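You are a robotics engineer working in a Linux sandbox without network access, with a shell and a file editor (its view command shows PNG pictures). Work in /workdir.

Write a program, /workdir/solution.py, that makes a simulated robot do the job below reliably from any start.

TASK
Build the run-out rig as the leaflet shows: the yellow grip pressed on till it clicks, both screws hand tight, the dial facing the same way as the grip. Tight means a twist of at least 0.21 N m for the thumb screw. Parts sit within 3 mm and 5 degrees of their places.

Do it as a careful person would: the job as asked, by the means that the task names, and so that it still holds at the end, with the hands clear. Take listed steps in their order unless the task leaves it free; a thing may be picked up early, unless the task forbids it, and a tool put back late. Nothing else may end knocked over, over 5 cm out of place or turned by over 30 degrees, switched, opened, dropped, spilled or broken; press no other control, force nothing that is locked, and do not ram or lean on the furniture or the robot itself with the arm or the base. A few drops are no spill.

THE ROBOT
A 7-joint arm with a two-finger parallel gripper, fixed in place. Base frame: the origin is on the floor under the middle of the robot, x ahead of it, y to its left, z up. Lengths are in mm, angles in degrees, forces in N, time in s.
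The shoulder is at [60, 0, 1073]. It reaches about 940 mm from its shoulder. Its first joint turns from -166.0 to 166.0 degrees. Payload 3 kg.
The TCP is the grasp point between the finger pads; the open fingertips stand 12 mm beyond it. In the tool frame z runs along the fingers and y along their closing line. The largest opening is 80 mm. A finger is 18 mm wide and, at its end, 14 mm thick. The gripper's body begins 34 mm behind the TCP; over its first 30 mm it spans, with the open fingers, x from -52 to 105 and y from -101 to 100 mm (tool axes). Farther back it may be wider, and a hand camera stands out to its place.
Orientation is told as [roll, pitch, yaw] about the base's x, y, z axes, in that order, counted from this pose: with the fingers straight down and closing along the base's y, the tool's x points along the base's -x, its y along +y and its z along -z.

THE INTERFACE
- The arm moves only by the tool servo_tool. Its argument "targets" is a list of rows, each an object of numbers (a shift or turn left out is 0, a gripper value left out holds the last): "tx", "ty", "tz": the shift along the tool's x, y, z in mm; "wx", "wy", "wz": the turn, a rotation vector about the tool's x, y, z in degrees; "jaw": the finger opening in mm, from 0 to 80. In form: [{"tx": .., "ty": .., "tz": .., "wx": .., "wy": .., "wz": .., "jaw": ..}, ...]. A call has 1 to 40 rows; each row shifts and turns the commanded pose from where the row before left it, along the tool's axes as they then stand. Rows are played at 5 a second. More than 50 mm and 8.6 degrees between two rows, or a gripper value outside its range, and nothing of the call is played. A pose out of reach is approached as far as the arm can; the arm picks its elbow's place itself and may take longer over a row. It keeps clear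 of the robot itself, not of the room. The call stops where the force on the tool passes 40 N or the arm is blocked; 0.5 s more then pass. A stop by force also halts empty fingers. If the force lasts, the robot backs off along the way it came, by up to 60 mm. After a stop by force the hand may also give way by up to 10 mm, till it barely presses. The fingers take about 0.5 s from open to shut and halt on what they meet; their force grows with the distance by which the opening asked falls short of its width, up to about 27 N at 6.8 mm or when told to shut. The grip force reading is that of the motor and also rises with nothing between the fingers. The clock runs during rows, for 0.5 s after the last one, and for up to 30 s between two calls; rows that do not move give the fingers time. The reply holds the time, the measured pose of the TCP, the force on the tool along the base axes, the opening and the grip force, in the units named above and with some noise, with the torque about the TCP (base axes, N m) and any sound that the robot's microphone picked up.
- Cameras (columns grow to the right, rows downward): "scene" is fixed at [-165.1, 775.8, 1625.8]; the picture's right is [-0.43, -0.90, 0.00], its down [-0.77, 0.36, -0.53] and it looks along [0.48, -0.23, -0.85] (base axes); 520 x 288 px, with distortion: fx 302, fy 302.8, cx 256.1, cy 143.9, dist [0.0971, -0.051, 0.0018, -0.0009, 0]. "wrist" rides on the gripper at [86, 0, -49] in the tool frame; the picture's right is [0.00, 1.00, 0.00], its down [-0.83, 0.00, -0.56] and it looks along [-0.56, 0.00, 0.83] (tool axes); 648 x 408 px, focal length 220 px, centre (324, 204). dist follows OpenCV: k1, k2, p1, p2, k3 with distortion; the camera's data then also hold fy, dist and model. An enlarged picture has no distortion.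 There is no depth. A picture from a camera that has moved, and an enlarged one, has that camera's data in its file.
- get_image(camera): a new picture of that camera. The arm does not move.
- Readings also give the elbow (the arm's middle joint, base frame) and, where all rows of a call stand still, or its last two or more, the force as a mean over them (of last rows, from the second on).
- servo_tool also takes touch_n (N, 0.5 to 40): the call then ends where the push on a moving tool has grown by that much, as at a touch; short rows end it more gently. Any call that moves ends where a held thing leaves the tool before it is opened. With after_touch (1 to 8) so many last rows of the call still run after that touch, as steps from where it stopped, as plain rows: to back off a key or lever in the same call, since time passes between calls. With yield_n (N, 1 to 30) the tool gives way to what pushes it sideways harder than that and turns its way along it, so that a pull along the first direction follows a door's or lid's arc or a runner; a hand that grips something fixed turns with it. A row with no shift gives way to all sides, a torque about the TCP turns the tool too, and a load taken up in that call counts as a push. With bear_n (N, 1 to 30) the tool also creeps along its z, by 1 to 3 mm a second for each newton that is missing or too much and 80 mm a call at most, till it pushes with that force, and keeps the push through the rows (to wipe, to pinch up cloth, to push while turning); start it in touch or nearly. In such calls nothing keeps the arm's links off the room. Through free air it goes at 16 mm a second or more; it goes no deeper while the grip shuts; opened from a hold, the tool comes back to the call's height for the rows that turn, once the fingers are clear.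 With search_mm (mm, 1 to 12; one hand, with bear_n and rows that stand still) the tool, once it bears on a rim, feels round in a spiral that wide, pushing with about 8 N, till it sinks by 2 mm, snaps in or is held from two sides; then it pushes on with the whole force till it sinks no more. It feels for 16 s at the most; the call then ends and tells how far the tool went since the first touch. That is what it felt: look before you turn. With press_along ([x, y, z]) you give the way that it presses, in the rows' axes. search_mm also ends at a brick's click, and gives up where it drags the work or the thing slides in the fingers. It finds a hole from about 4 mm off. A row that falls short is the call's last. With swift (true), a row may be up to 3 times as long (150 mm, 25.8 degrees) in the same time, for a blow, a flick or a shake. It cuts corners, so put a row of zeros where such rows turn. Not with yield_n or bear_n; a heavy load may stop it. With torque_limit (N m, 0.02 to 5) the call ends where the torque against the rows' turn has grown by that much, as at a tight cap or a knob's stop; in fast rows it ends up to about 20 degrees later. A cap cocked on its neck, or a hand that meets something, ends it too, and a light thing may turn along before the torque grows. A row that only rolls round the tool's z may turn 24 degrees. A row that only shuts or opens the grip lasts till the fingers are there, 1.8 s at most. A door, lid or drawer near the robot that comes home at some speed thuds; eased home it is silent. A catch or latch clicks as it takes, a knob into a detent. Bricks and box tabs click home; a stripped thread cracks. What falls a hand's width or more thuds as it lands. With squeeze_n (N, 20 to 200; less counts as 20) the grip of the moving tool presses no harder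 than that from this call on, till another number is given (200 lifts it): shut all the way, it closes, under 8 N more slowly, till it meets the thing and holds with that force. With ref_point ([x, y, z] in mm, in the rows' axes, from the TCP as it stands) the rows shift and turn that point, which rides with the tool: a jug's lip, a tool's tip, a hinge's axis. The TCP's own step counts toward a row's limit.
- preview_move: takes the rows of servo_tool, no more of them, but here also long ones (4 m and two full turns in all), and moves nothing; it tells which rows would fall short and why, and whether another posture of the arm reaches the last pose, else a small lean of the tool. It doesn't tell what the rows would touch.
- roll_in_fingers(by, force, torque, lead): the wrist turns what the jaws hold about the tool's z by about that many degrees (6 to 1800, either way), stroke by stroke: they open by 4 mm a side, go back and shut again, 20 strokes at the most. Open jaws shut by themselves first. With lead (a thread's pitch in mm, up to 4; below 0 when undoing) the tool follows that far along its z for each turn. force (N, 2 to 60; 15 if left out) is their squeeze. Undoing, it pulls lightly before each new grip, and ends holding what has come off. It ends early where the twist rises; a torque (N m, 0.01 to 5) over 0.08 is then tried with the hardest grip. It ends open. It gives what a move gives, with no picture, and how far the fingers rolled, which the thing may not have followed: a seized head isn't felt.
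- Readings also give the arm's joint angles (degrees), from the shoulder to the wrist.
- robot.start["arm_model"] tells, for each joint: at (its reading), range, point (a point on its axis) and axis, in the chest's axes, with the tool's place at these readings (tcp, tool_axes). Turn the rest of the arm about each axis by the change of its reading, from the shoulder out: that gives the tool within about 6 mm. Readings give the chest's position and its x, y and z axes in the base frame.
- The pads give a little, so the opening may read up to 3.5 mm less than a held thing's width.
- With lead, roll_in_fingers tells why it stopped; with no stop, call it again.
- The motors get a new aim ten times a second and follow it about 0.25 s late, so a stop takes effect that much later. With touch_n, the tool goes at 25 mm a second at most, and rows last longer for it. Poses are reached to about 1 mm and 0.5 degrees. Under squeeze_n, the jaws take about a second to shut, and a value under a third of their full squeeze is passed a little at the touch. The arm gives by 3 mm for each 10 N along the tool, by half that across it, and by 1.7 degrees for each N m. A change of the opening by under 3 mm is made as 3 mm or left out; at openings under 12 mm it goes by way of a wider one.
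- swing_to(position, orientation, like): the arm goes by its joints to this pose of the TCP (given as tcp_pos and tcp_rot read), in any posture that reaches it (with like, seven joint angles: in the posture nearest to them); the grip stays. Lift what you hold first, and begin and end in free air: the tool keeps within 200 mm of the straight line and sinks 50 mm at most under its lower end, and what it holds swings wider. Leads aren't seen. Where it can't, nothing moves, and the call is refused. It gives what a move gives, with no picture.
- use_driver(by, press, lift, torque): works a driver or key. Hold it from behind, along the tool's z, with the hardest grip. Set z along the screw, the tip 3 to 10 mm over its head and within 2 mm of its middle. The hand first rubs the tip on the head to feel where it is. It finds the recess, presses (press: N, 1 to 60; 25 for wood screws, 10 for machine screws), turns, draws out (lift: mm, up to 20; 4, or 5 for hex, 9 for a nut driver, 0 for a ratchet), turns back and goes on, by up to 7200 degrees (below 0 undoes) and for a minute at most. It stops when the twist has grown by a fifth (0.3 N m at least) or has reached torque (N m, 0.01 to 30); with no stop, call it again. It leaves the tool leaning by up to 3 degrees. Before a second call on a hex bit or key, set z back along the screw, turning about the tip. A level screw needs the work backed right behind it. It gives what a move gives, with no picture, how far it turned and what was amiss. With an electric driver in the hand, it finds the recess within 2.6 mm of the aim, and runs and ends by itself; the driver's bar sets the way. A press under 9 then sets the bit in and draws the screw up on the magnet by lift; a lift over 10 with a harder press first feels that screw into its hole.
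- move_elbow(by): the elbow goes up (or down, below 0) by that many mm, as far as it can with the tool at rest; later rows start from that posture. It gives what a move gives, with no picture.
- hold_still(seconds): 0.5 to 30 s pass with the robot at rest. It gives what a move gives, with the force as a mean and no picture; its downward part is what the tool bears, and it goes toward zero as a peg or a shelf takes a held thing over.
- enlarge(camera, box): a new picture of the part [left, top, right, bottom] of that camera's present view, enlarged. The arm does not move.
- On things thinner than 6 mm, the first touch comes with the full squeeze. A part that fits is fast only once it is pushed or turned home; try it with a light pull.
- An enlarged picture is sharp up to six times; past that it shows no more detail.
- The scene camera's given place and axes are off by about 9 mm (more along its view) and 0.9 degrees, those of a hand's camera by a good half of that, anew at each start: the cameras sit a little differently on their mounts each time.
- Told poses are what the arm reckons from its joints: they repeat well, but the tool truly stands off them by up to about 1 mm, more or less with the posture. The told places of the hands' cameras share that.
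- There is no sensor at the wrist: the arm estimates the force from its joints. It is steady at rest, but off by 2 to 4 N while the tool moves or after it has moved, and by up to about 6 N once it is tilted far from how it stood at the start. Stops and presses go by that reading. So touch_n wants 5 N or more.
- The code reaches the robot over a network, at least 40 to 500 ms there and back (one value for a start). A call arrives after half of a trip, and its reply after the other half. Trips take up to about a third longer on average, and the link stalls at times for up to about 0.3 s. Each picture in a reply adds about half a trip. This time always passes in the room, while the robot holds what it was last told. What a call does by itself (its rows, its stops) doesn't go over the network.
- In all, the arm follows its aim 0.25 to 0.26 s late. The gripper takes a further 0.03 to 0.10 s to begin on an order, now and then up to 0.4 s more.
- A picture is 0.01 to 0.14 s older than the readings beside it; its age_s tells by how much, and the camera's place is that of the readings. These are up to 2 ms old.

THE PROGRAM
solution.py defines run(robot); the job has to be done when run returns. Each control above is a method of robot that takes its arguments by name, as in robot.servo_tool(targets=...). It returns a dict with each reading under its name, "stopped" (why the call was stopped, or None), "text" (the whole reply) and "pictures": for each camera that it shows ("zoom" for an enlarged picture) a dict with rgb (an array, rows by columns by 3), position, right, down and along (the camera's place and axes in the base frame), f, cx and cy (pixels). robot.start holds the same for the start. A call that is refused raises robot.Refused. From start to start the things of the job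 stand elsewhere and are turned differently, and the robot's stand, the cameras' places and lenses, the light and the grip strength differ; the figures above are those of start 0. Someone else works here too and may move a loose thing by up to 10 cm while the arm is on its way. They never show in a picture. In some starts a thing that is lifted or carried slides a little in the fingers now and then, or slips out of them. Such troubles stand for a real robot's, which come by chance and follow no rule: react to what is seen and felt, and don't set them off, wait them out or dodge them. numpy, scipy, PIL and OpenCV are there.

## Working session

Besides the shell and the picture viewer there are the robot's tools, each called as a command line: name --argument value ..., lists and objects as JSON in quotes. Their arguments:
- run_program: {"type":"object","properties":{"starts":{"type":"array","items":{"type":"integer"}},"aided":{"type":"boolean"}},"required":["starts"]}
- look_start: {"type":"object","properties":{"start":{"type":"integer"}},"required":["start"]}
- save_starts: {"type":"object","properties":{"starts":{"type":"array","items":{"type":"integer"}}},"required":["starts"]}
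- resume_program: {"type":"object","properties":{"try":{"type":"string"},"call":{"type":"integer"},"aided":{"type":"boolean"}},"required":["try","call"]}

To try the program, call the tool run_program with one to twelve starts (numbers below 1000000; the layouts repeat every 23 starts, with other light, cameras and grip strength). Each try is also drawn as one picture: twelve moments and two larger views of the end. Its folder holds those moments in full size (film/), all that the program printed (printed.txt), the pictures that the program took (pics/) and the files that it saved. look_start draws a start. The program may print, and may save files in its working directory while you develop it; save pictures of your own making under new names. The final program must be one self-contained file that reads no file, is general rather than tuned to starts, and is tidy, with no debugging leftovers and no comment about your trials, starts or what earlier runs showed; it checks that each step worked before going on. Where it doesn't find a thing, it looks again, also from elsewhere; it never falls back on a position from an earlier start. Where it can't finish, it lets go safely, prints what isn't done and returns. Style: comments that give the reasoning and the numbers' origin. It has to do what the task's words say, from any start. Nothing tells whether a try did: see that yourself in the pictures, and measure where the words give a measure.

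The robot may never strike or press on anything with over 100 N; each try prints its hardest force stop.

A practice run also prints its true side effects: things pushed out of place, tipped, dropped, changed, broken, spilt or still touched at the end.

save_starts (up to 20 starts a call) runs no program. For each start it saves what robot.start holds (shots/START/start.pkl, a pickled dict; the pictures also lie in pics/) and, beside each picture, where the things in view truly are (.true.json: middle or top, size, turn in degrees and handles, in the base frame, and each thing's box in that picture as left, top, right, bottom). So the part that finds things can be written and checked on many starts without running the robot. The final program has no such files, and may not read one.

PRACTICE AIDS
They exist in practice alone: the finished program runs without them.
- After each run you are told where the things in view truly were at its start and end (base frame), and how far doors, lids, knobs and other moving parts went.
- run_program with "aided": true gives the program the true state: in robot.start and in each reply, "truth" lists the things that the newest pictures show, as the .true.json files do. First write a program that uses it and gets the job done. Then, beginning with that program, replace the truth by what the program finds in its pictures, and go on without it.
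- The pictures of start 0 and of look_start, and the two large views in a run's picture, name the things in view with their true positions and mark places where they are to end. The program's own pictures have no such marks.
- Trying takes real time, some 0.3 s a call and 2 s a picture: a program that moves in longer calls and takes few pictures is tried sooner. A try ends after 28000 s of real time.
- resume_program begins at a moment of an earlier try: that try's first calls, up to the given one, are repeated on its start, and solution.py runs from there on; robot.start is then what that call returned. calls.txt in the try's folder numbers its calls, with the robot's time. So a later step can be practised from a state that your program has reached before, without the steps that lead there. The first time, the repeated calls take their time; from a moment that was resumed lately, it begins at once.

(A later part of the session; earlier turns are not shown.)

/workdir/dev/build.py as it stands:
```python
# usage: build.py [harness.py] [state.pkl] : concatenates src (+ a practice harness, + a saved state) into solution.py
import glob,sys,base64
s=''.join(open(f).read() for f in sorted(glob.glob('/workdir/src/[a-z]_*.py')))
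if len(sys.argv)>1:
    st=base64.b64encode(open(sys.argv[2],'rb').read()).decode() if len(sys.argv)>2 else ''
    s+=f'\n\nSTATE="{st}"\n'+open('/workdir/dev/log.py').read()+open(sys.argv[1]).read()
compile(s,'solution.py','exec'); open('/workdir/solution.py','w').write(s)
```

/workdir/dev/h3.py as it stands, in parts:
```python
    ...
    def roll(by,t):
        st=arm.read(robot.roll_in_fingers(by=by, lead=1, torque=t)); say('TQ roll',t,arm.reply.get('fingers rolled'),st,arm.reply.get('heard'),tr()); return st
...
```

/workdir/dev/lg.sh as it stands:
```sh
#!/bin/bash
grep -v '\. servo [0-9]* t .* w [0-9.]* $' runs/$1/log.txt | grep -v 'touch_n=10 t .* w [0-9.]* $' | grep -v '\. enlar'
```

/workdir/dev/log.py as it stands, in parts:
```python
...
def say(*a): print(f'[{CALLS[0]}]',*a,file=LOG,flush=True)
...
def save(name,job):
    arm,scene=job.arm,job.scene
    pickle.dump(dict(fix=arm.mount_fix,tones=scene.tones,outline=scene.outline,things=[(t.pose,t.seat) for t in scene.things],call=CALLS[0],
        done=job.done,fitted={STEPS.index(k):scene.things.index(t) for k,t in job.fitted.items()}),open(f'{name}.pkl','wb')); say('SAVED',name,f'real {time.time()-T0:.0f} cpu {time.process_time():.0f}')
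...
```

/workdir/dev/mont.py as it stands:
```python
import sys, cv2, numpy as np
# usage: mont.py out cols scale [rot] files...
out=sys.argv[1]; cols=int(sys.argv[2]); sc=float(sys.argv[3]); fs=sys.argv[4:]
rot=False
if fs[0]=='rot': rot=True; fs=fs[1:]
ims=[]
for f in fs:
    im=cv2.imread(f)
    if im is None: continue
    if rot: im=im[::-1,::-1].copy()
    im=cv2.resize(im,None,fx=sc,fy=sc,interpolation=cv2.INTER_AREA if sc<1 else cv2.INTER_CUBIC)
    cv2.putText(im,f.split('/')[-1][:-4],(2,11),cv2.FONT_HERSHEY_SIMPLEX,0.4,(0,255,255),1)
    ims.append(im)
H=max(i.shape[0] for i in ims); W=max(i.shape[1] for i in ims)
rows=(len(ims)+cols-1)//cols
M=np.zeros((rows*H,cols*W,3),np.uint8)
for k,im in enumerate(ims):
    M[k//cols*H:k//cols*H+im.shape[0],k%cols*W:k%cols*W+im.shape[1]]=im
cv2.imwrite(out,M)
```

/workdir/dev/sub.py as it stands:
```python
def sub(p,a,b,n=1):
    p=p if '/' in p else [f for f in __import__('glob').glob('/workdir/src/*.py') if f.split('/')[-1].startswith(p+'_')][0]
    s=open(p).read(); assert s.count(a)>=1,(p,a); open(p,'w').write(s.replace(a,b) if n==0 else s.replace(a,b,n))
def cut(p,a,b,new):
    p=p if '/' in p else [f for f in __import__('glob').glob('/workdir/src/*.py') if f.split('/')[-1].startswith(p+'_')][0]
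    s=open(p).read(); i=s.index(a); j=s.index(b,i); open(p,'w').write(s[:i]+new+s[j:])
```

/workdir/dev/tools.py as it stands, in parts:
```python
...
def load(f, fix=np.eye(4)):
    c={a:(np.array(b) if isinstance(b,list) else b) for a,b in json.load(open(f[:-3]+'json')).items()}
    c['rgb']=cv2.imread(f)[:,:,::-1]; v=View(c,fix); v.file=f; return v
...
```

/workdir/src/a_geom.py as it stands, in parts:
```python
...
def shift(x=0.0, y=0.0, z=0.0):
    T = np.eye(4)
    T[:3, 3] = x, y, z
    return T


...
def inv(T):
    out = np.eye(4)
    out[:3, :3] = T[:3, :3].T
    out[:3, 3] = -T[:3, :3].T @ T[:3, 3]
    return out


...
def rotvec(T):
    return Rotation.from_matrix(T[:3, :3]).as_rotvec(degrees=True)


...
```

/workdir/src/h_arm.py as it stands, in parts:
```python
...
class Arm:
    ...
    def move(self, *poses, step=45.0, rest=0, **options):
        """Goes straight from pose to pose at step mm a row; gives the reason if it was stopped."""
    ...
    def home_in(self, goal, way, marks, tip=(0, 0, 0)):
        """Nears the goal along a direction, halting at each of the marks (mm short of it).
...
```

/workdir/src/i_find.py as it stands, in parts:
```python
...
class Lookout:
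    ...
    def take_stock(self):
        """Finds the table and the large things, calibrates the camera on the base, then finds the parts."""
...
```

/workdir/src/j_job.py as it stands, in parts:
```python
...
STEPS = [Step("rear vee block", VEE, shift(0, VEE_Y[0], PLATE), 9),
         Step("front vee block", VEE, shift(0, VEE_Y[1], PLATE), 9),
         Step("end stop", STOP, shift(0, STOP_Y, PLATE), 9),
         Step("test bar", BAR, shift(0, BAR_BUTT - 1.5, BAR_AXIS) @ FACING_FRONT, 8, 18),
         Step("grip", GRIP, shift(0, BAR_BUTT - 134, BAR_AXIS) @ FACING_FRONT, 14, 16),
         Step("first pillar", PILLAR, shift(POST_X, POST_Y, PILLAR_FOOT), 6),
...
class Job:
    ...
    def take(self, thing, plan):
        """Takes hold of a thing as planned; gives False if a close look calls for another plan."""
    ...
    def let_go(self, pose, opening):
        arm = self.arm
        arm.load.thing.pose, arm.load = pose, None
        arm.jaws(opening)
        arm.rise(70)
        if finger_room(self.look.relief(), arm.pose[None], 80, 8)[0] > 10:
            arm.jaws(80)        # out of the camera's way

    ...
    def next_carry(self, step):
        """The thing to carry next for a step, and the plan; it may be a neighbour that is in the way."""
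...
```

```bash
cd /workdir; grep "TQ\|SETBACK\|=====\|SAVED" runs/022_start9/log.txt | cut -c1-250
```

```text
[0] ===== finding the parts
[26] SAVED t00 real 143 cpu 54
[26] ===== fitting the rear vee block
[51] SAVED t01 real 219 cpu 55
[51] ===== fitting the front vee block
[61] SETBACK the vee block has slipped out of the fingers
[79] ===== fitting the front vee block
[90] SETBACK the vee block has slipped out of the fingers
[128] ===== fitting the front vee block
[162] SAVED t02 real 456 cpu 77
[162] ===== fitting the end stop
[186] SAVED t03 real 502 cpu 78
[186] ===== fitting the test bar
[210] SAVED t04 real 560 cpu 80
[210] ===== fitting the grip
[263] SAVED t05 real 706 cpu 86
[263] ===== laying the bar at its stop
[268] SAVED t06 real 712 cpu 87
[268] ===== fitting the first pillar
[309] SAVED t07 real 803 cpu 90
[309] ===== fitting the second pillar
[333] SAVED t08 real 853 cpu 92
[333] ===== fitting the bridge
[333] SETBACK no grasp reaches the bridge
[351] ===== fitting the bridge
[362] SETBACK the bridge has slipped out of the fingers
[400] ===== fitting the bridge
[424] SAVED t09 real 1053 cpu 104
[424] ===== fitting the first screw
[449] SAVED t10 real 1129 cpu 107
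[449] ===== fitting the second screw
[475] SAVED t11 real 1223 cpu 108
[475] ===== tightening the first screw
[486] TQ start 23.0 ([(798.0, -52.0)], [32.0])
[488] TQ roll 0.1 1060.0 None None ([(795.0, -31.0)], [32.0])
[490] TQ roll 0.1 600.0 the twist at the wrist rose to the torque asked for None ([(793.0, 88.0)], [32.0])
[492] TQ roll 0.15 2.0 the twist at the wrist rose to the torque asked for None ([(793.0, 84.0)], [32.0])
[494] TQ roll 0.21 2.0 the twist at the wrist rose to the torque asked for None ([(793.0, 74.0)], [32.0])
[496] TQ roll 0.25 2.0 the twist at the wrist rose to the torque asked for None ([(793.0, 70.0)], [32.0])
[498] TQ roll 0.3 60.0 None None ([(793.0, 69.0)], [31.0])
[500] TQ roll 0.4 60.0 None None ([(793.0, 69.0)], [31.0])
[502] TQ roll 0.6 60.0 None None ([(793.0, 67.0)], [31.0])
[506] TQ nip 30 0.23 None ([(793.0, 67.0)], [31.0])
[509] SAVED t12 real 1824 cpu 110
[509] ===== tightening the second screw
[520] TQ start 22.9 ([(798.0, 10.0)], [31.0])
[522] TQ roll 0.3 1080.0 None None ([(795.0, 10.0)], [31.0])
[524] TQ roll 0.3 610.0 the twist at the wrist rose to the torque asked for None ([(793.0, 130.0)], [31.0])
[528] TQ nip 20 0.19 None ([(793.0, 129.0)], [31.0])
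[533] TQ nip 20 0.2 None ([(793.0, 129.0)], [31.0])
[538] TQ nip 20 0.21 None ([(793.0, 129.0)], [31.0])
[541] SAVED t13 real 2288 cpu 111
[541] ===== fitting the bush
[566] SAVED t14 real 2366 cpu 112
[566] ===== fitting the dial
[608] SAVED t15 real 2499 cpu 123
[608] ===== turning the dial to the front
[613] SAVED t16 real 2507 cpu 124
```

```bash
cd /workdir; for s in 1 7; do echo "#### $s"; dev/lg.sh 022_start$s | awk '/fitting the test bar/{f=1} f' | head -42 | cut -c1-260; done
```

```text
#### 1
[103] ===== fitting the test bar
[103]   next_carry test bar test bar cost 2.1 final True w 12 rel 30.0 tilts 72 18 goal [448.2 397.8 786.4] cpu 0.5
[104]       . lag [ 0.7  1.9 -3.6 -0.1  0.1 -0.1] q [  11.   24.   33.  128.  -25.   32. -159.]
[106]   confirm test bar merit 1.08 sup 0.64 n 65 [-0.9  0.9  0. ]
[110]   home_in miss [ 0.1 -0.6  0.1] q [ 88.  64.  10.  67. -56. 110. -35.] cpu 0.0
[111]       . servo 5 touch_n=8 t 205.3 p [187.6, 602.4, 808.1] F [2.0, 2.4, 1.1] w 30.2 
[112]   grip w 11.5 of 12 gap 9.0 [ 0.7  0.   0.   0.   0.3 -0.1] cpu 0.0
[114]       . servo 24 t 211.1 p [316.7, 570.2, 857.8] F [-0.3, 5.5, 3.2] w 0.0 stopped in row 11: the held thing left the tool; the commanded pose is now the measured one
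[114] SETBACK the test bar has slipped out of the fingers
[115]       . lag [ 0.4 -0.1  3.5 -0.2 -0.1 -0.1] q [ 61.  45.  21.  79. -44.  97. -85.]
[116]       . lag [ 0.1 -3.3  0.5 -0.3  0.3  0.1] q [ 56.  -9.  26. 121.   4.  83.  -4.]
[118]       . lag [-1.  -3.6  1.4 -0.3  0.3  0.2] q [ 37.  -8.   8. 121.   1.  83.  -1.]
[124]       . lag [-1.5 -3.6  2.4  0.3  0.6  0.2] q [28. 33. -5. 64.  2. 91. -1.]
[126]       . lag [-1.1 -4.1  2.7 -0.   0.5  0.1] q [43. 33.  4. 64. -2. 91.  1.]
[127]       . swing 0 t 233.6 p [539.2, 493.8, 1109.4] F [0.4, 1.3, 2.0] w 0.0 
[132]   place white block (array([270.3, 530.7, 754.7]), array([-0., -0.,  1.]), '1.39 0.83')
[132]   place test bar (array([173.2, 817.2, 745.4]), array([-0.9, -0.4,  0. ]), '1.18 0.62')
[132] ===== fitting the test bar
[132] SETBACK no grasp reaches the test bar
[153]       . lag [-0.7 -3.1 -1.6  0.  -0.3  0.2] q [ 73. -22. -47. 127. -13.  86.  13.]
[157]       . lag [-1.6 -1.8 -3.3 -0.  -0.2  0.2] q [ 128.  -50. -123.   52.  -39.   98.   14.]
[159]       . lag [-0.7 -3.2 -1.5  0.5 -0.1  0.4] q [ 161.  -52. -117.   52.  -45.   99.   16.]
[161]       . servo 11 t 293.3 p [751.0, 208.7, 1117.2] F [-1.7, 0.9, 0.9] w 0.0 out of reach, approached as far as the arm can: row 4 (row 4: joint 1 at its end (1 is at the shoulder); short by 26.0 mm and 2.0 degrees)
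[161]       . lag [  40.1 -235.5    1.2   -0.9   -0.1   19. ] q [164. -65. -92.  52. -68. 108.  21.]
[162]       . swing 0 t 298.5 p [645.7, 423.0, 1115.3] F [-1.6, 0.0, 0.5] w 0.0 
[169] ===== fitting the test bar
[169] SETBACK no grasp reaches the test bar
[188]       . lag [-0.3 -3.2  0.  -0.   0.3  0.1] q [ 99. -16. -27. 128.  -6.  85.   6.]
[198]       . servo 11 t 359.4 p [752.7, 205.9, 1116.0] F [-0.4, -0.1, 1.1] w 0.0 out of reach, approached as far as the arm can: row 4 (row 4: joint 1 at its end (1 is at the shoulder); short by 30.0 mm and 2.0 degrees)
[198]       . lag [  40.2 -238.8    2.4   -1.1   -0.2   19.3] q [164. -64. -94.  51. -66. 107.  21.]
[199]       . swing 0 t 364.2 p [645.8, 423.4, 1115.5] F [-1.4, 0.3, 0.6] w 0.0 
[206] ===== fitting the test bar
[206] SETBACK no grasp reaches the test bar
[235]       . servo 11 t 426.9 p [752.3, 206.6, 1116.0] F [1.7, 0.8, 1.4] w 0.0 out of reach, approached as far as the arm can: row 4 (row 4: joint 1 at its end (1 is at the shoulder); short by 29.0 mm and 2.0 degrees)
[235]       . lag [  40.1 -238.     2.4   -1.3   -0.2   19. ] q [164. -64. -94.  52. -65. 107.  20.]
[236]       . swing 0 t 432.7 p [645.2, 423.3, 1115.6] F [0.5, 1.1, 2.9] w 0.0 
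[243] ===== fitting the test bar
[243] SETBACK no grasp reaches the test bar
[270]       . lag [-1.  -3.1 -1.   0.3 -0.1  0.2] q [ 161.  -53. -116.   52.  -45.   99.   16.]
[272]       . servo 11 t 492.0 p [751.9, 207.2, 1116.6] F [0.4, 2.0, 0.8] w 0.0 out of reach, approached as far as the arm can: row 4 (row 4: joint 1 at its end (1 is at the shoulder); short by 29.0 mm and 2.0 degrees)
[272]       . lag [  40.2 -237.2    1.8   -1.1   -0.1   19.3] q [164. -63. -94.  52. -65. 107.  21.]
[273]       . swing 0 t 496.8 p [645.6, 422.9, 1115.8] F [1.1, 1.0, 1.9] w 0.0 
#### 7
[98] ===== fitting the test bar
[98]   next_carry test bar test bar cost 2.9 final True w 12 rel 30.0 tilts 63 27 goal [436.8 438.9 786.6] cpu 0.5
[99]       . lag [ 0.2 -3.1 -0.5 -0.   0.   0. ] q [ 80.  29. -31. 120.  23.  36.  13.]
[101]   confirm test bar merit 1.16 sup 0.75 n 70 [ 0.3  0.3 -0.2]
[105]   home_in miss [ 0.4 -0.9 -0.2] q [66. 70. -1. 52. 63. 82. 57.] cpu 0.0
[106]       . servo 5 touch_n=8 t 203.1 p [212.7, 749.2, 807.6] F [-0.5, 0.5, 1.1] w 30.3 
[107]   grip w 11.1 of 12 gap 9.0 [-0.4 -0.1 -0.6 -0.3 -0.3  0.4] cpu 0.0
[109]       . lag [-0.6  3.7 -3.6 -0.9 -0.6 -1.2] q [105.  28. -40. 143.  39.  -5.  11.]
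[110]       . swing 0 t 212.0 p [378.7, 417.3, 842.9] F [-0.2, 2.8, -3.3] w 11.5 
[111]   measure held test bar sup 0.58 n 71 col 0.64 [-1.5 -0.1 -3.5  0.1 -3.3  0. ]
[112]   measure  base sup 0.71 n 147 col 0.70 [ 0.4  0.1  0.  -0.   0.  -0. ]
[117]   home_in miss [-0.4  0.2  0.1] q [ 94.  30. -34. 142.  10.  -6.  36.] cpu 0.0
[118]       . servo 12 touch_n=10 t 219.5 p [379.2, 417.4, 799.6] F [0.3, 0.4, 0.5] w 11.5 stopped in row 10: TOUCH
[119]       . servo 6 touch_n=18 t 221.3 p [379.3, 417.4, 799.6] F [1.0, 2.5, 1.7] w 11.5 stopped in row 6: TOUCH
[119]   slide_in False gap 10.8 [ 0.5  0.3 10.8] cpu 0.0
[121]   measure held test bar sup 0.53 n 94 col 0.76 [-0.9  0.  -4.8  0.1 -4.5  0.2]
[126]   home_in miss [ 0.  -0.5  0.3] q [ 88.  28. -30. 141.   9.  -0.  33.] cpu 0.0
[127]       . servo 12 touch_n=10 t 229.2 p [378.3, 416.7, 799.8] F [0.7, 4.0, 2.1] w 11.5 stopped in row 8: TOUCH
[128]       . servo 8 touch_n=18 t 231.2 p [378.6, 416.9, 799.6] F [0.1, 1.0, 1.1] w 11.5 stopped in row 7: TOUCH
[128]   slide_in False gap 15.6 [ 0.4  0.1 15.6] cpu 0.0
[130]   measure held test bar sup 0.60 n 120 col 0.71 [-1.8  0.3 -2.1  0.2 -3.1  0.6]
[135]   home_in miss [-0.2  1.1  1.5] q [ 84.  27. -27. 139.  10.   3.  31.] cpu 0.0
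[136]       . servo 12 touch_n=10 t 238.8 p [379.3, 418.0, 799.4] F [-1.0, 2.2, 1.3] w 11.5 stopped in row 7: TOUCH
[137]       . servo 10 touch_n=18 t 240.7 p [379.2, 417.9, 799.4] F [0.1, 2.8, 1.2] w 11.5 stopped in row 7: TOUCH
[137]   slide_in False gap 18.0 [-0.7  0.8 18. ] cpu 0.0
[139]   measure held test bar sup 0.65 n 125 col 0.76 [-0.7  0.2 -2.4  0.1 -1.9  0. ]
[144]   home_in miss [0.  0.1 1.5] q [ 81.  27. -24. 139.  10.   5.  29.] cpu 0.0
[145]       . servo 12 touch_n=10 t 247.8 p [378.2, 417.7, 799.1] F [1.2, 2.7, -0.8] w 11.5 stopped in row 5: TOUCH
[146]       . servo 12 touch_n=18 t 249.7 p [377.9, 417.7, 799.1] F [-1.0, 1.2, 0.7] w 11.5 stopped in row 7: TOUCH
[146]   slide_in False gap 20.2 [-0.2  0.1 20.2] cpu 0.0
[148]   measure held test bar sup 0.63 n 144 col 0.73 [-0.8  0.  -0.6 -0.  -1.6 -0. ]
[153]   home_in miss [-0.1  0.6  2.2] q [ 80.  26. -23. 138.  10.   7.  28.] cpu 0.0
[154]       . servo 12 touch_n=10 t 256.7 p [378.4, 416.1, 799.3] F [-0.6, 3.6, 1.0] w 11.5 stopped in row 5: TOUCH
[155]       . servo 12 touch_n=18 t 258.8 p [378.9, 416.1, 799.3] F [-0.3, 5.3, 1.4] w 11.5 stopped in row 7: TOUCH
[155]   slide_in False gap 21.1 [ 0.4  1.2 21.1] cpu 0.0
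[157]   measure held test bar sup 0.63 n 149 col 0.76 [-1.2 -0.  -0.8  0.  -0.9  0.2]
[162]   home_in miss [-0.1  0.   2. ] q [ 79.  26. -22. 138.  10.   8.  28.] cpu 0.0
[163]       . servo 12 touch_n=10 t 265.4 p [374.2, 415.7, 798.5] F [0.1, 2.1, 1.3] w 11.5 stopped in row 4: TOUCH
[164]       . servo 12 touch_n=18 t 267.4 p [374.0, 415.6, 798.4] F [0.6, 2.7, 0.0] w 11.5 stopped in row 7: TOUCH
[164]   slide_in False gap 21.2 [-0.4  0.8 21.2] cpu 0.0
[166]   measure held test bar sup 0.62 n 147 col 0.73 [-0.5 -0.  -0.6  0.  -0.3  0. ]
[171]       . lag [-0.9  0.5 -3.4 -0.2 -0.4 -0.1] q [ 78.  27. -22. 137.  10.   9.  28.]
```

View /workdir/runs/022_start7/film.png

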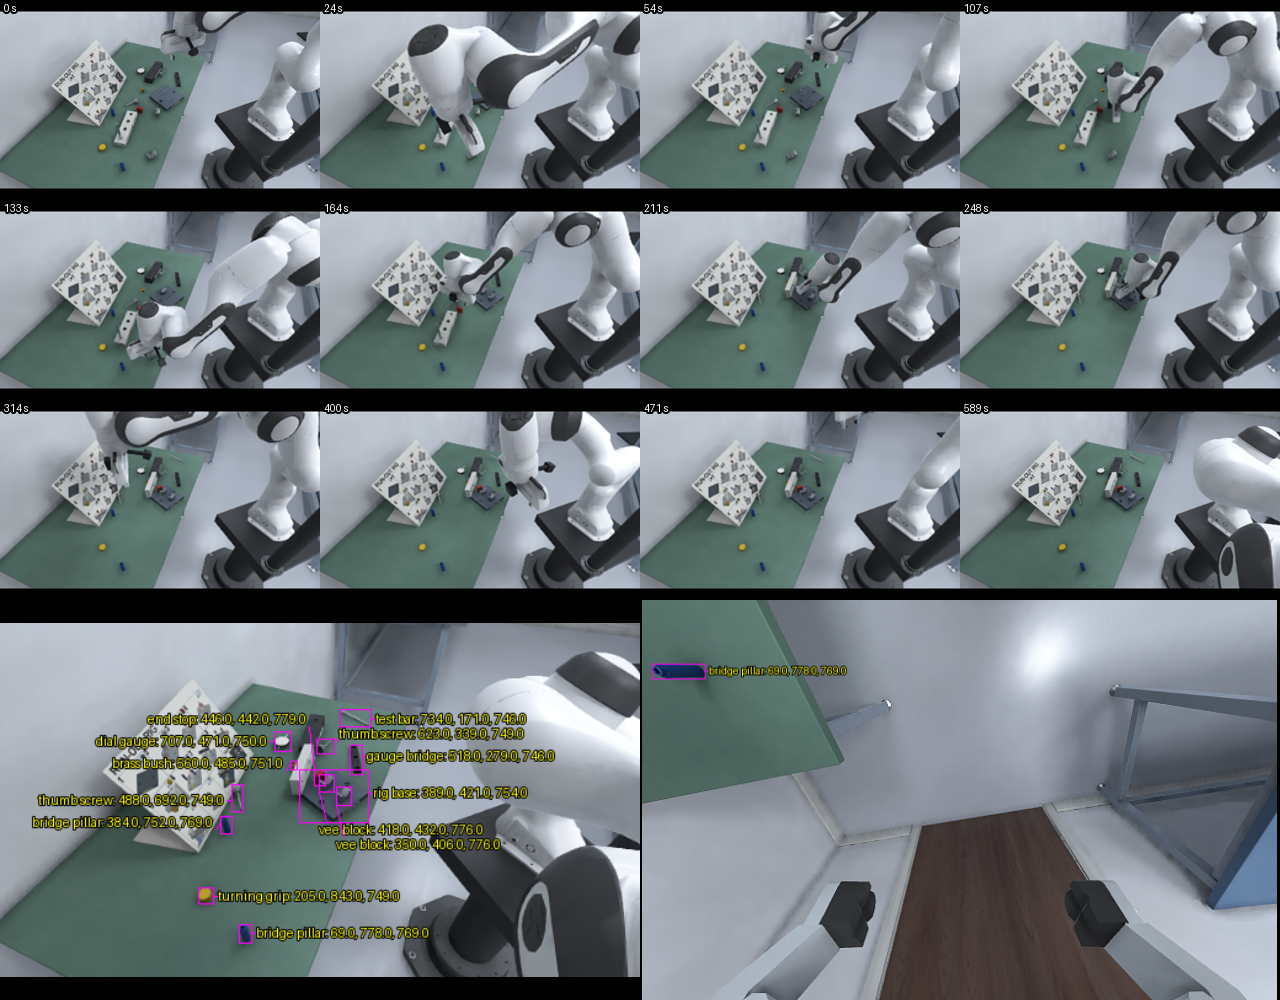

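```bash
cd /workdir; dev/lg.sh 022_start7 | awk '/^\[171\]/{f=1} f' | head -50 | cut -c1-260; python3 dev/mont.py pics/m.png 3 1 runs/022_start7/o{101,111,112,121,130,148}.jpg
```

```text
[171]       . lag [-0.9  0.5 -3.4 -0.2 -0.4 -0.1] q [ 78.  27. -22. 137.  10.   9.  28.]
[171]   home_in miss [-0.5  0.9  2.2] q [ 78.  27. -22. 137.  10.   9.  28.] cpu 0.0
[172]       . servo 12 touch_n=10 t 274.2 p [379.0, 417.6, 798.9] F [-1.3, 2.6, -0.2] w 11.5 stopped in row 4: TOUCH
[173]       . servo 12 touch_n=18 t 276.0 p [379.2, 417.5, 798.8] F [-1.1, 1.8, 0.8] w 11.5 stopped in row 7: TOUCH
[173]   slide_in False gap 22.3 [-0.1  0.9 22.3] cpu 0.0
[174]       . lag [-0.7 -0.5 -3.4  0.1  0.2  0. ] q [ 80.  24. -24. 138.   9.  11.  29.]
[175]   measure held test bar sup 0.60 n 153 col 0.78 [-0.3 -0.  -0.4 -0.  -0.8 -0. ]
[175] SETBACK the test bar has shifted too far in the fingers
[178]   measure held test bar sup 0.47 n 155 col 0.73 [-0.3 -0.   0.4 -0.  -0.2 -0.1]
[178] SETBACK the test bar has shifted in the fingers
[179]       . servo 3 touch_n=8 t 284.8 p [712.4, 162.6, 766.6] F [-0.5, 4.2, 0.5] w 11.5 
[179]       . lag [-0.7 -0.7 -3.1 -0.  -0.  -0.2] q [ 25.  45. -10. 105.  21.  20. -22.]
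[180]       . servo 7 touch_n=6 t 286.7 p [712.1, 163.0, 757.8] F [0.9, 3.5, 2.5] w 11.5 
[180]       . lag [-0.6 -0.2 -3.3 -0.1  0.1 -0.3] q [ 25.  46. -10. 104.  21.  20. -22.]
[181]       . lag [-0.5 -0.2 -3.2 -0.1  0.1 -0.3] q [ 25.  46. -10. 104.  21.  20. -22.]
[188]       . lag [ 1.7 -0.9 -3.4  0.2  0.2  0.1] q [ 42.  -9. -24. 121.  -3.  84.   3.]
[190]       . lag [ 0.9 -1.2 -3.8  0.   0.2 -0.2] q [ 29.  35. -27.  64.  14.  92.  -7.]
[192]       . lag [ 1.  -0.7 -4.   0.3 -0.  -0.2] q [ 46.  34. -20.  65.  10.  92.  -5.]
[194]       . lag [ 1.5 -0.7 -3.4  0.2  0.2  0.2] q [ 61.  33. -10.  65.   5.  91.  -2.]
[199]   place white block (array([600.5, 667.8, 776.1]), array([-0.,  0.,  1.]), '1.03 0.58')
[199]   place black block (array([680.1, 372. , 761.5]), array([-0., -0.,  1.]), '1.43 0.91')
[199]   place bush NOT FOUND
[199]   place test bar (array([734.1, 171.7, 745.8]), array([0.9, 0.4, 0. ]), '1.10 0.56')
[199]   place thumb screw (array([487.6, 692.8, 749.7]), array([ 1. , -0.1,  0.1]), '1.37 0.82')
[199] ===== fitting the test bar
[199] SETBACK no grasp reaches the test bar
[202]       . lag [ 1.4 -1.8 -3.4  0.3  0.1  0.3] q [ 70.  -9. -15. 121.  -2.  84.   2.]
[204]       . lag [ 1.3 -2.  -5.6  0.4 -0.3  0.2] q [ 52. -10. -34. 121.  -5.  84.   5.]
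[205]       . swing 0 t 345.0 p [492.2, 123.7, 1100.1] F [-0.6, 0.8, 2.0] w 79.9 
[227]       . lag [ 0.2 -3.2  0.2 -0.  -0.2  0.3] q [-14.  62.  83.  52. -62. 106.  20.]
[236]   place bush NOT FOUND
[236] ===== fitting the test bar
[236] SETBACK no grasp reaches the test bar
[239]       . lag [-0.2 -3.3  0.  -0.1  0.1  0.2] q [-23.  75. 114. 116. -53. 115.  49.]
[245]       . lag [-1.3 -3.4 -0.3  0.3  0.1  0.3] q [ -6.  70.  99.  60. -73. 115.  26.]
[247]       . lag [ 0.1 -3.6  0.6  0.   0.2 -0. ] q [ 15.  71. 100.  60. -74. 115.  26.]
[249]       . lag [ 1.  -4.4  1.8  0.2  0.2  0.3] q [ 36.  70.  99.  61. -73. 115.  27.]
[251]       . lag [ 1.8 -3.7  2.4  0.2  0.2 -0. ] q [ 56.  70.  98.  62. -72. 114.  26.]
[253]       . lag [ 3.1 -2.2  2.7 -0.   0.2  0.1] q [ 41.  76. 116. 123. -49. 115.  52.]
[255]       . lag [ 1.8 -5.3  0.9  0.2  0.3  0.1] q [ -0.  82. 118. 122. -52. 120.  55.]
[256]       . swing 0 t 431.3 p [137.1, 399.5, 1097.4] F [0.1, -0.7, -1.5] w 79.9 
[273]   place bush NOT FOUND
[273] ===== fitting the test bar
[273] SETBACK no grasp reaches the test bar
[294]       . lag [-1.  -3.8 -0.3 -0.1 -0.2  0.2] q [-64.  56. 114. 124. -38. 101.  39.]
[298]       . lag [-2.2 -3.1 -0.8  0.1 -0.1  0.3] q [-48.  62.  82.  50. -62. 106.  20.]
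[300]       . lag [-0.6 -5.3  0.2 -0.  -0.   0.3] q [-14.  63.  85.  51. -64. 106.  20.]
[301]       . swing 0 t 508.8 p [743.2, 236.4, 1115.6] F [0.5, 1.1, -1.2] w 79.9 
[310]   place white block (array([597.9, 667.5, 781.9]), array([-0.,  0.,  1.]), '0.97 0.52')
[310]   place bush NOT FOUND
```

View /workdir/pics/m.png

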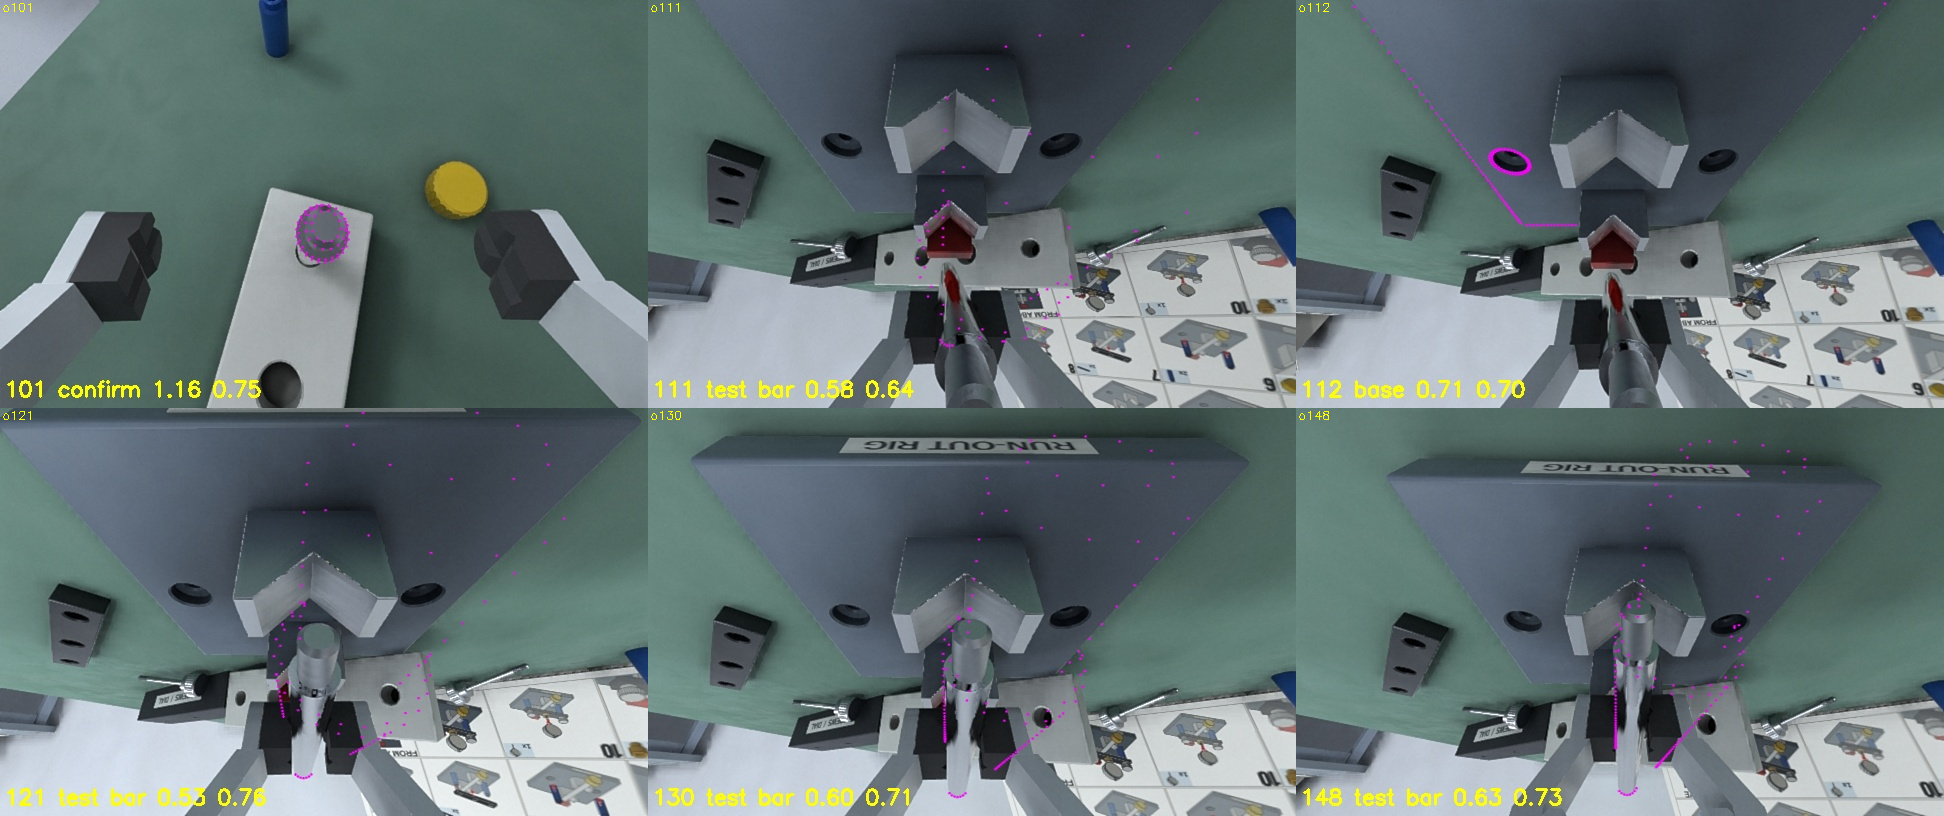

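```bash
cd /workdir
grep -B8 -A1 "SETBACK.*slipped" runs/022_start9/log.txt | cut -c1-230
cat > dev/h4.py <<'E'
def run(robot):
    job=Job(robot); arm=job.arm; sc=job.scene; job.look.take_stock(); save('stock',job)
    def tr():
        r=arm.robot.get_image(camera='scene'); r2=arm.robot.get_image(camera='wrist'); d={t['name']:t for t in r['truth']+r2['truth']}
        return [(n[:3],d[n]['centre'],d[n]['yaw'],d[n]['tilt']) for n in('test bar','pillar block') if n in d]
    for rep in range(3):
        bar,plan=job.next_carry(STEPS[3]); say('X before',tr())
        if not job.take(bar,plan): continue
        p0=arm.pose; a0=arm.aim; say('X gripped',tr())
        for h in ((45,) if rep!=1 else (4,8,12,16,20,25,30,45)):
            arm.move(shift(z=h)@a0,step=8); say('X up',h,(arm.pose-p0)[:3,3],rotvec(arm.pose@inv(p0)).round(2),arm.force,tr())
        aim=arm.home_in(p0,-Z,(36,30)); st=arm.move(aim,step=3,touch_n=10); say('X down',st,(arm.pose-p0)[:3,3],tr())
        job.let_go(arm.pose@arm.load.pose,30)
E
python3 dev/build.py dev/h4.py
```

```text
[58]       . lag [-0.4  3.  -0.1 -0.3  0.1  0.3] q [  56.   57.   39.   90.  -45.   50. -133.]
[58]   home_in miss [-0.2 -0.3 -0.1] q [  56.   57.   39.   90.  -45.   50. -133.] cpu 0.0
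[59]       . servo 5 touch_n=8 t 141.6 p [78.2, 685.0, 758.1] F [2.3, 0.5, -0.5] w 58.0 
[59]       . lag [-0.1  3.6 -0.2 -0.3  0.1  0.3] q [  57.   59.   38.   89.  -46.   48. -132.]
[60]       . servo 1 t 143.1 p [78.2, 685.5, 758.2] F [2.4, 0.6, -0.7] w 40.0 
[60]       . lag [ 0.3  3.4 -0.3 -0.2  0.1  0.3] q [  57.   59.   38.   89.  -46.   48. -132.]
[60]   grip w 40.0 of 40 gap 9.0 [ 0.6  0.4 -0.2 -0.2  0.1  0.3] cpu 0.0
[61]       . servo 6 t 144.8 p [78.0, 686.1, 803.0] F [-0.7, -1.3, -0.1] w 0.0 stopped in row 6: the held thing left the tool; the commanded pose is now the measured one
[61] SETBACK the vee block has slipped out of the fingers
[62]       . servo 6 t 146.6 p [77.8, 685.8, 863.3] F [-0.6, 0.0, 0.2] w 0.0 
--
[85]       . servo 2 touch_n=10 t 190.8 p [70.0, 691.3, 790.9] F [0.4, -0.8, 0.1] w 58.0 
[86]       . servo 2 touch_n=10 t 191.8 p [70.1, 691.2, 780.1] F [1.1, -0.5, 0.6] w 58.0 
[86]   home_in miss [ 0.6 -0.4 -0.3] q [  52.   62.   47.   88.  -53.   55. -144.] cpu 0.0
[87]       . servo 5 touch_n=8 t 193.4 p [69.1, 692.0, 757.6] F [0.2, -0.2, 0.7] w 58.0 
[88]       . servo 1 t 194.9 p [69.4, 691.9, 758.2] F [-0.1, 0.5, 0.1] w 40.0 
[88]   grip w 40.0 of 40 gap 9.0 [ 0.3 -0.2  0.2 -0.3 -0.  -0.2] cpu 0.0
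[89]       . servo 6 t 196.7 p [69.5, 692.3, 803.4] F [0.9, 0.8, -1.5] w 40.0 
[90]       . servo 23 t 199.9 p [263.4, 570.4, 831.9] F [0.1, 1.7, 1.6] w 0.0 stopped in row 13: the held thing left the tool; the commanded pose is now the measured one
[90] SETBACK the vee block has slipped out of the fingers
[91]       . servo 6 t 201.7 p [264.4, 569.9, 891.7] F [0.1, -0.8, 0.3] w 0.0 
--
[357]       . servo 2 touch_n=10 t 603.6 p [357.7, 378.1, 786.6] F [0.3, -1.3, 1.1] w 44.0 
[358]       . servo 2 touch_n=10 t 604.6 p [358.4, 377.1, 776.4] F [1.2, 0.5, 0.6] w 44.0 
[358]   home_in miss [ 0.9 -0.5 -0.3] q [ 36.  25.  13. 139. -20.  18. -54.] cpu 0.0
[359]       . servo 5 touch_n=8 t 606.2 p [357.1, 377.1, 755.2] F [1.0, 0.6, 0.6] w 44.0 
[360]       . servo 1 t 607.2 p [357.5, 377.1, 755.2] F [0.5, 0.5, 0.6] w 25.7 
[360]   grip w 25.7 of 26 gap 9.0 [ 0.5  0.3 -0.5 -0.   0.1 -0.2] cpu 0.0
[361]       . servo 6 t 609.0 p [357.0, 377.7, 800.2] F [2.1, -0.9, -1.4] w 25.7 
[362]       . servo 17 t 610.7 p [380.1, 418.0, 814.0] F [0.8, -1.0, -0.8] w 0.0 stopped in row 5: the held thing left the tool; the commanded pose is now the measured one
[362] SETBACK the bridge has slipped out of the fingers
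[363]       . servo 6 t 612.5 p [379.6, 418.1, 873.5] F [-0.4, 0.7, -1.7] w 0.0 
```

run_program --starts '[1,7,8,13]' --aided true

```text
start 1: the program ran to its end; ended at 187 s after 121 calls; force stops 0; side effects: none; picture: runs/023_start1/film.png
truly, at the start (base frame, mm): rig base middle [486.0, 433.0, 754.0], turned 132.0 degrees; vee block middle [296.0, 386.0, 756.0], turned -30.0 degrees; vee block middle [223.0, 690.0, 756.0], turned 1.0 degrees; end stop middle [191.0, 441.0, 759.0], turned -95.0 degrees; test bar middle [187.0, 603.0, 818.0], turned -39.0 degrees; bridge pillar middle [349.0, 390.0, 769.0], turned -145.0 degrees; bridge pillar middle [541.0, 541.0, 769.0], turned 148.0 degrees; gauge bridge middle [450.0, 199.0, 746.0], turned -7.0 degrees; brass bush middle [304.0, 595.0, 751.0], turned 2.0 degrees; dial gauge middle [571.0, 278.0, 750.0], turned 68.0 degrees; turning grip middle [385.0, 637.0, 749.0], turned 20.0 degrees; thumb screw middle [378.0, 346.0, 749.0], turned -118.0 degrees; thumb screw middle [786.0, 290.0, 749.0], turned 81.0 degrees
truly, at the end (base frame, mm): rig base middle [486.0, 433.0, 754.0], turned 132.0 degrees; vee block middle [296.0, 386.0, 756.0], turned -30.0 degrees; vee block middle [223.0, 690.0, 756.0], turned 1.0 degrees; end stop middle [191.0, 441.0, 759.0], turned -95.0 degrees; test bar middle [187.0, 603.0, 818.0], turned -36.0 degrees; bridge pillar middle [349.0, 390.0, 769.0], turned -145.0 degrees; gauge bridge middle [450.0, 199.0, 746.0], turned -7.0 degrees; thumb screw middle [378.0, 346.0, 749.0], turned -118.0 degrees; thumb screw middle [786.0, 290.0, 749.0], turned 81.0 degrees; pillar block middle [245.0, 555.0, 755.0], turned -39.0 degrees; leaflet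 middle [621.0, 730.0, 873.0], turned -53.0 degrees

start 7: the program ran to its end; ended at 182 s after 120 calls; force stops 0; side effects: none; picture: runs/023_start7/film.png
truly, at the start (base frame, mm): rig base middle [389.0, 421.0, 754.0], turned -70.0 degrees; vee block middle [294.0, 521.0, 756.0], turned -26.0 degrees; vee block middle [69.0, 641.0, 756.0], turned -85.0 degrees; end stop middle [351.0, 607.0, 759.0], turned 38.0 degrees; test bar middle [206.0, 751.0, 818.0], turned -35.0 degrees; bridge pillar middle [384.0, 752.0, 769.0], turned 179.0 degrees; bridge pillar middle [69.0, 778.0, 769.0], turned 173.0 degrees; gauge bridge middle [518.0, 279.0, 746.0], turned -20.0 degrees; brass bush middle [502.0, 536.0, 751.0], turned 22.0 degrees; dial gauge middle [707.0, 471.0, 750.0], turned 48.0 degrees; turning grip middle [205.0, 843.0, 749.0], turned 149.0 degrees; thumb screw middle [623.0, 339.0, 749.0], turned -45.0 degrees; thumb screw middle [428.0, 640.0, 749.0], turned 29.0 degrees; dial block middle [638.0, 405.0, 761.0], turned -45.0 degrees
truly, at the end (base frame, mm): rig base middle [389.0, 421.0, 754.0], turned -70.0 degrees; vee block middle [294.0, 521.0, 756.0], turned -26.0 degrees; vee block middle [69.0, 641.0, 756.0], turned -85.0 degrees; end stop middle [351.0, 607.0, 759.0], turned 38.0 degrees; test bar middle [207.0, 752.0, 818.0], turned -35.0 degrees; bridge pillar middle [384.0, 752.0, 769.0], turned 179.0 degrees; bridge pillar middle [69.0, 778.0, 769.0], turned 173.0 degrees; gauge bridge middle [518.0, 279.0, 746.0], turned -20.0 degrees; brass bush middle [502.0, 536.0, 751.0], turned 22.0 degrees; dial gauge middle [707.0, 471.0, 750.0], turned 48.0 degrees; turning grip middle [205.0, 843.0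, 749.0], turned 149.0 degrees; thumb screw middle [623.0, 339.0, 749.0], turned -45.0 degrees; thumb screw middle [428.0, 640.0, 749.0], turned 29.0 degrees; pillar block middle [268.0, 708.0, 755.0], turned -36.0 degrees; leaflet middle [566.0, 793.0, 873.0], turned -36.0 degrees

start 8: the program ran to its end; ended at 226 s after 119 calls; force stops 0; side effects: none; picture: runs/023_start8/film.png
truly, at the start (base frame, mm): rig base middle [368.0, 431.0, 754.0], turned 63.0 degrees; vee block middle [87.0, 527.0, 756.0], turned 123.0 degrees; vee block middle [391.0, 619.0, 756.0], turned -41.0 degrees; end stop middle [141.0, 637.0, 759.0], turned -10.0 degrees; test bar middle [161.0, 731.0, 818.0], turned -23.0 degrees; bridge pillar middle [44.0, 782.0, 769.0], turned 41.0 degrees; bridge pillar middle [180.0, 418.0, 769.0], turned -147.0 degrees; gauge bridge middle [499.0, 214.0, 746.0], turned -75.0 degrees; brass bush middle [59.0, 476.0, 751.0], turned -44.0 degrees; dial gauge middle [672.0, 252.0, 750.0], turned -165.0 degrees; turning grip middle [172.0, 577.0, 749.0], turned 22.0 degrees; thumb screw middle [294.0, 280.0, 749.0], turned -92.0 degrees; thumb screw middle [620.0, 394.0, 749.0], turned 114.0 degrees; pillar block middle [231.0, 702.0, 755.0], turned -23.0 degrees
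truly, at the end (base frame, mm): rig base middle [368.0, 431.0, 754.0], turned 63.0 degrees; vee block middle [87.0, 527.0, 756.0], turned 123.0 degrees; vee block middle [391.0, 619.0, 756.0], turned -41.0 degrees; end stop middle [141.0, 637.0, 759.0], turned -10.0 degrees; test bar middle [160.0, 732.0, 818.0], turned -22.0 degrees; bridge pillar middle [44.0, 782.0, 769.0], turned 41.0 degrees; bridge pillar middle [180.0, 418.0, 769.0], turned -147.0 degrees; gauge bridge middle [499.0, 214.0, 746.0], turned -75.0 degrees; brass bush middle [59.0, 476.0, 751.0], turned -44.0 degrees; dial gauge middle [672.0, 252.0, 750.0], turned -165.0 degrees; turning grip middle [172.0, 577.0, 749.0], turned 22.0 degrees; thumb screw middle [294.0, 280.0, 749.0], turned -92.0 degrees; thumb screw middle [620.0, 394.0, 749.0], turned 114.0 degrees; pillar block middle [230.0, 703.0, 755.0], turned -23.0 degrees; leaflet middle [526.0, 710.0, 873.0], turned -36.0 degrees

start 13: the program crashed; ended at 72 s after 32 calls; force stops 0; side effects: none; picture: runs/023_start13/film.png
truly, at the start (base frame, mm): rig base middle [428.0, 250.0, 754.0], turned 0.0 degrees; vee block middle [392.0, 463.0, 756.0], turned 165.0 degrees; vee block middle [465.0, 427.0, 756.0], turned 86.0 degrees; end stop middle [345.0, 566.0, 759.0], turned 73.0 degrees; test bar middle [540.0, 566.0, 818.0], turned -91.0 degrees; bridge pillar middle [448.0, 531.0, 769.0], turned 8.0 degrees; bridge pillar middle [624.0, 548.0, 769.0], turned 124.0 degrees; gauge bridge middle [415.0, -26.0, 746.0], turned -169.0 degrees; brass bush middle [534.0, 647.0, 751.0], turned 78.0 degrees; dial gauge middle [637.0, 178.0, 750.0], turned -51.0 degrees; turning grip middle [634.0,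 454.0, 749.0], turned -55.0 degrees; thumb screw middle [298.0, 69.0, 749.0], turned -168.0 degrees; thumb screw middle [571.0, -148.0, 749.0], turned 179.0 degrees; pillar block middle [539.0, 491.0, 755.0], turned -91.0 degrees
truly, at the end (base frame, mm): rig base middle [428.0, 250.0, 754.0], turned 0.0 degrees; vee block middle [392.0, 463.0, 756.0], turned 165.0 degrees; vee block middle [465.0, 427.0, 756.0], turned 86.0 degrees; end stop middle [345.0, 566.0, 759.0], turned 73.0 degrees; test bar middle [540.0, 566.0, 818.0], turned -91.0 degrees; bridge pillar middle [448.0, 531.0, 769.0], turned 8.0 degrees; bridge pillar middle [624.0, 548.0, 769.0], turned 124.0 degrees; gauge bridge middle [415.0, -26.0, 746.0], turned -169.0 degrees; brass bush middle [534.0, 647.0, 751.0], turned 78.0 degrees; dial gauge middle [637.0, 178.0, 750.0], turned -51.0 degrees; turning grip middle [634.0, 454.0, 749.0], turned -55.0 degrees; thumb screw middle [298.0, 69.0, 749.0], turned -168.0 degrees; thumb screw middle [571.0, -148.0, 749.0], turned 179.0 degrees; dial block middle [537.0, -15.0, 761.0], turned -90.0 degrees; leaflet middle [800.0, 198.0, 873.0], turned -92.0 degrees; pillar block middle [539.0, 491.0, 755.0], turned -91.0 degrees
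Traceback (most recent call last):
  File "solution.py", line 1945, in run
    job=Job(robot); arm=job.arm; sc=job.scene; job.look.take_stock(); save('stock',job)
                                               ~~~~~~~~~~~~~~~~~~~^^
  File "solution.py", line 1375, in take_stock
    self.calibrate()
    ~~~~~~~~~~~~~~^^
  File "solution.py", line 1918, in f
    t=time.process_time(); r=old(s,*a,**k); say(' ',name,*fmt(s,r,*a),f'cpu {time.process_time()-t:.1f}'); return r
                             ~~~^^^^^^^^^^
  File "solution.py", line 1346, in calibrate
    raise Setback("the base plate is not seen clearly")
<run_path>.Setback: the base plate is not seen clearly
```

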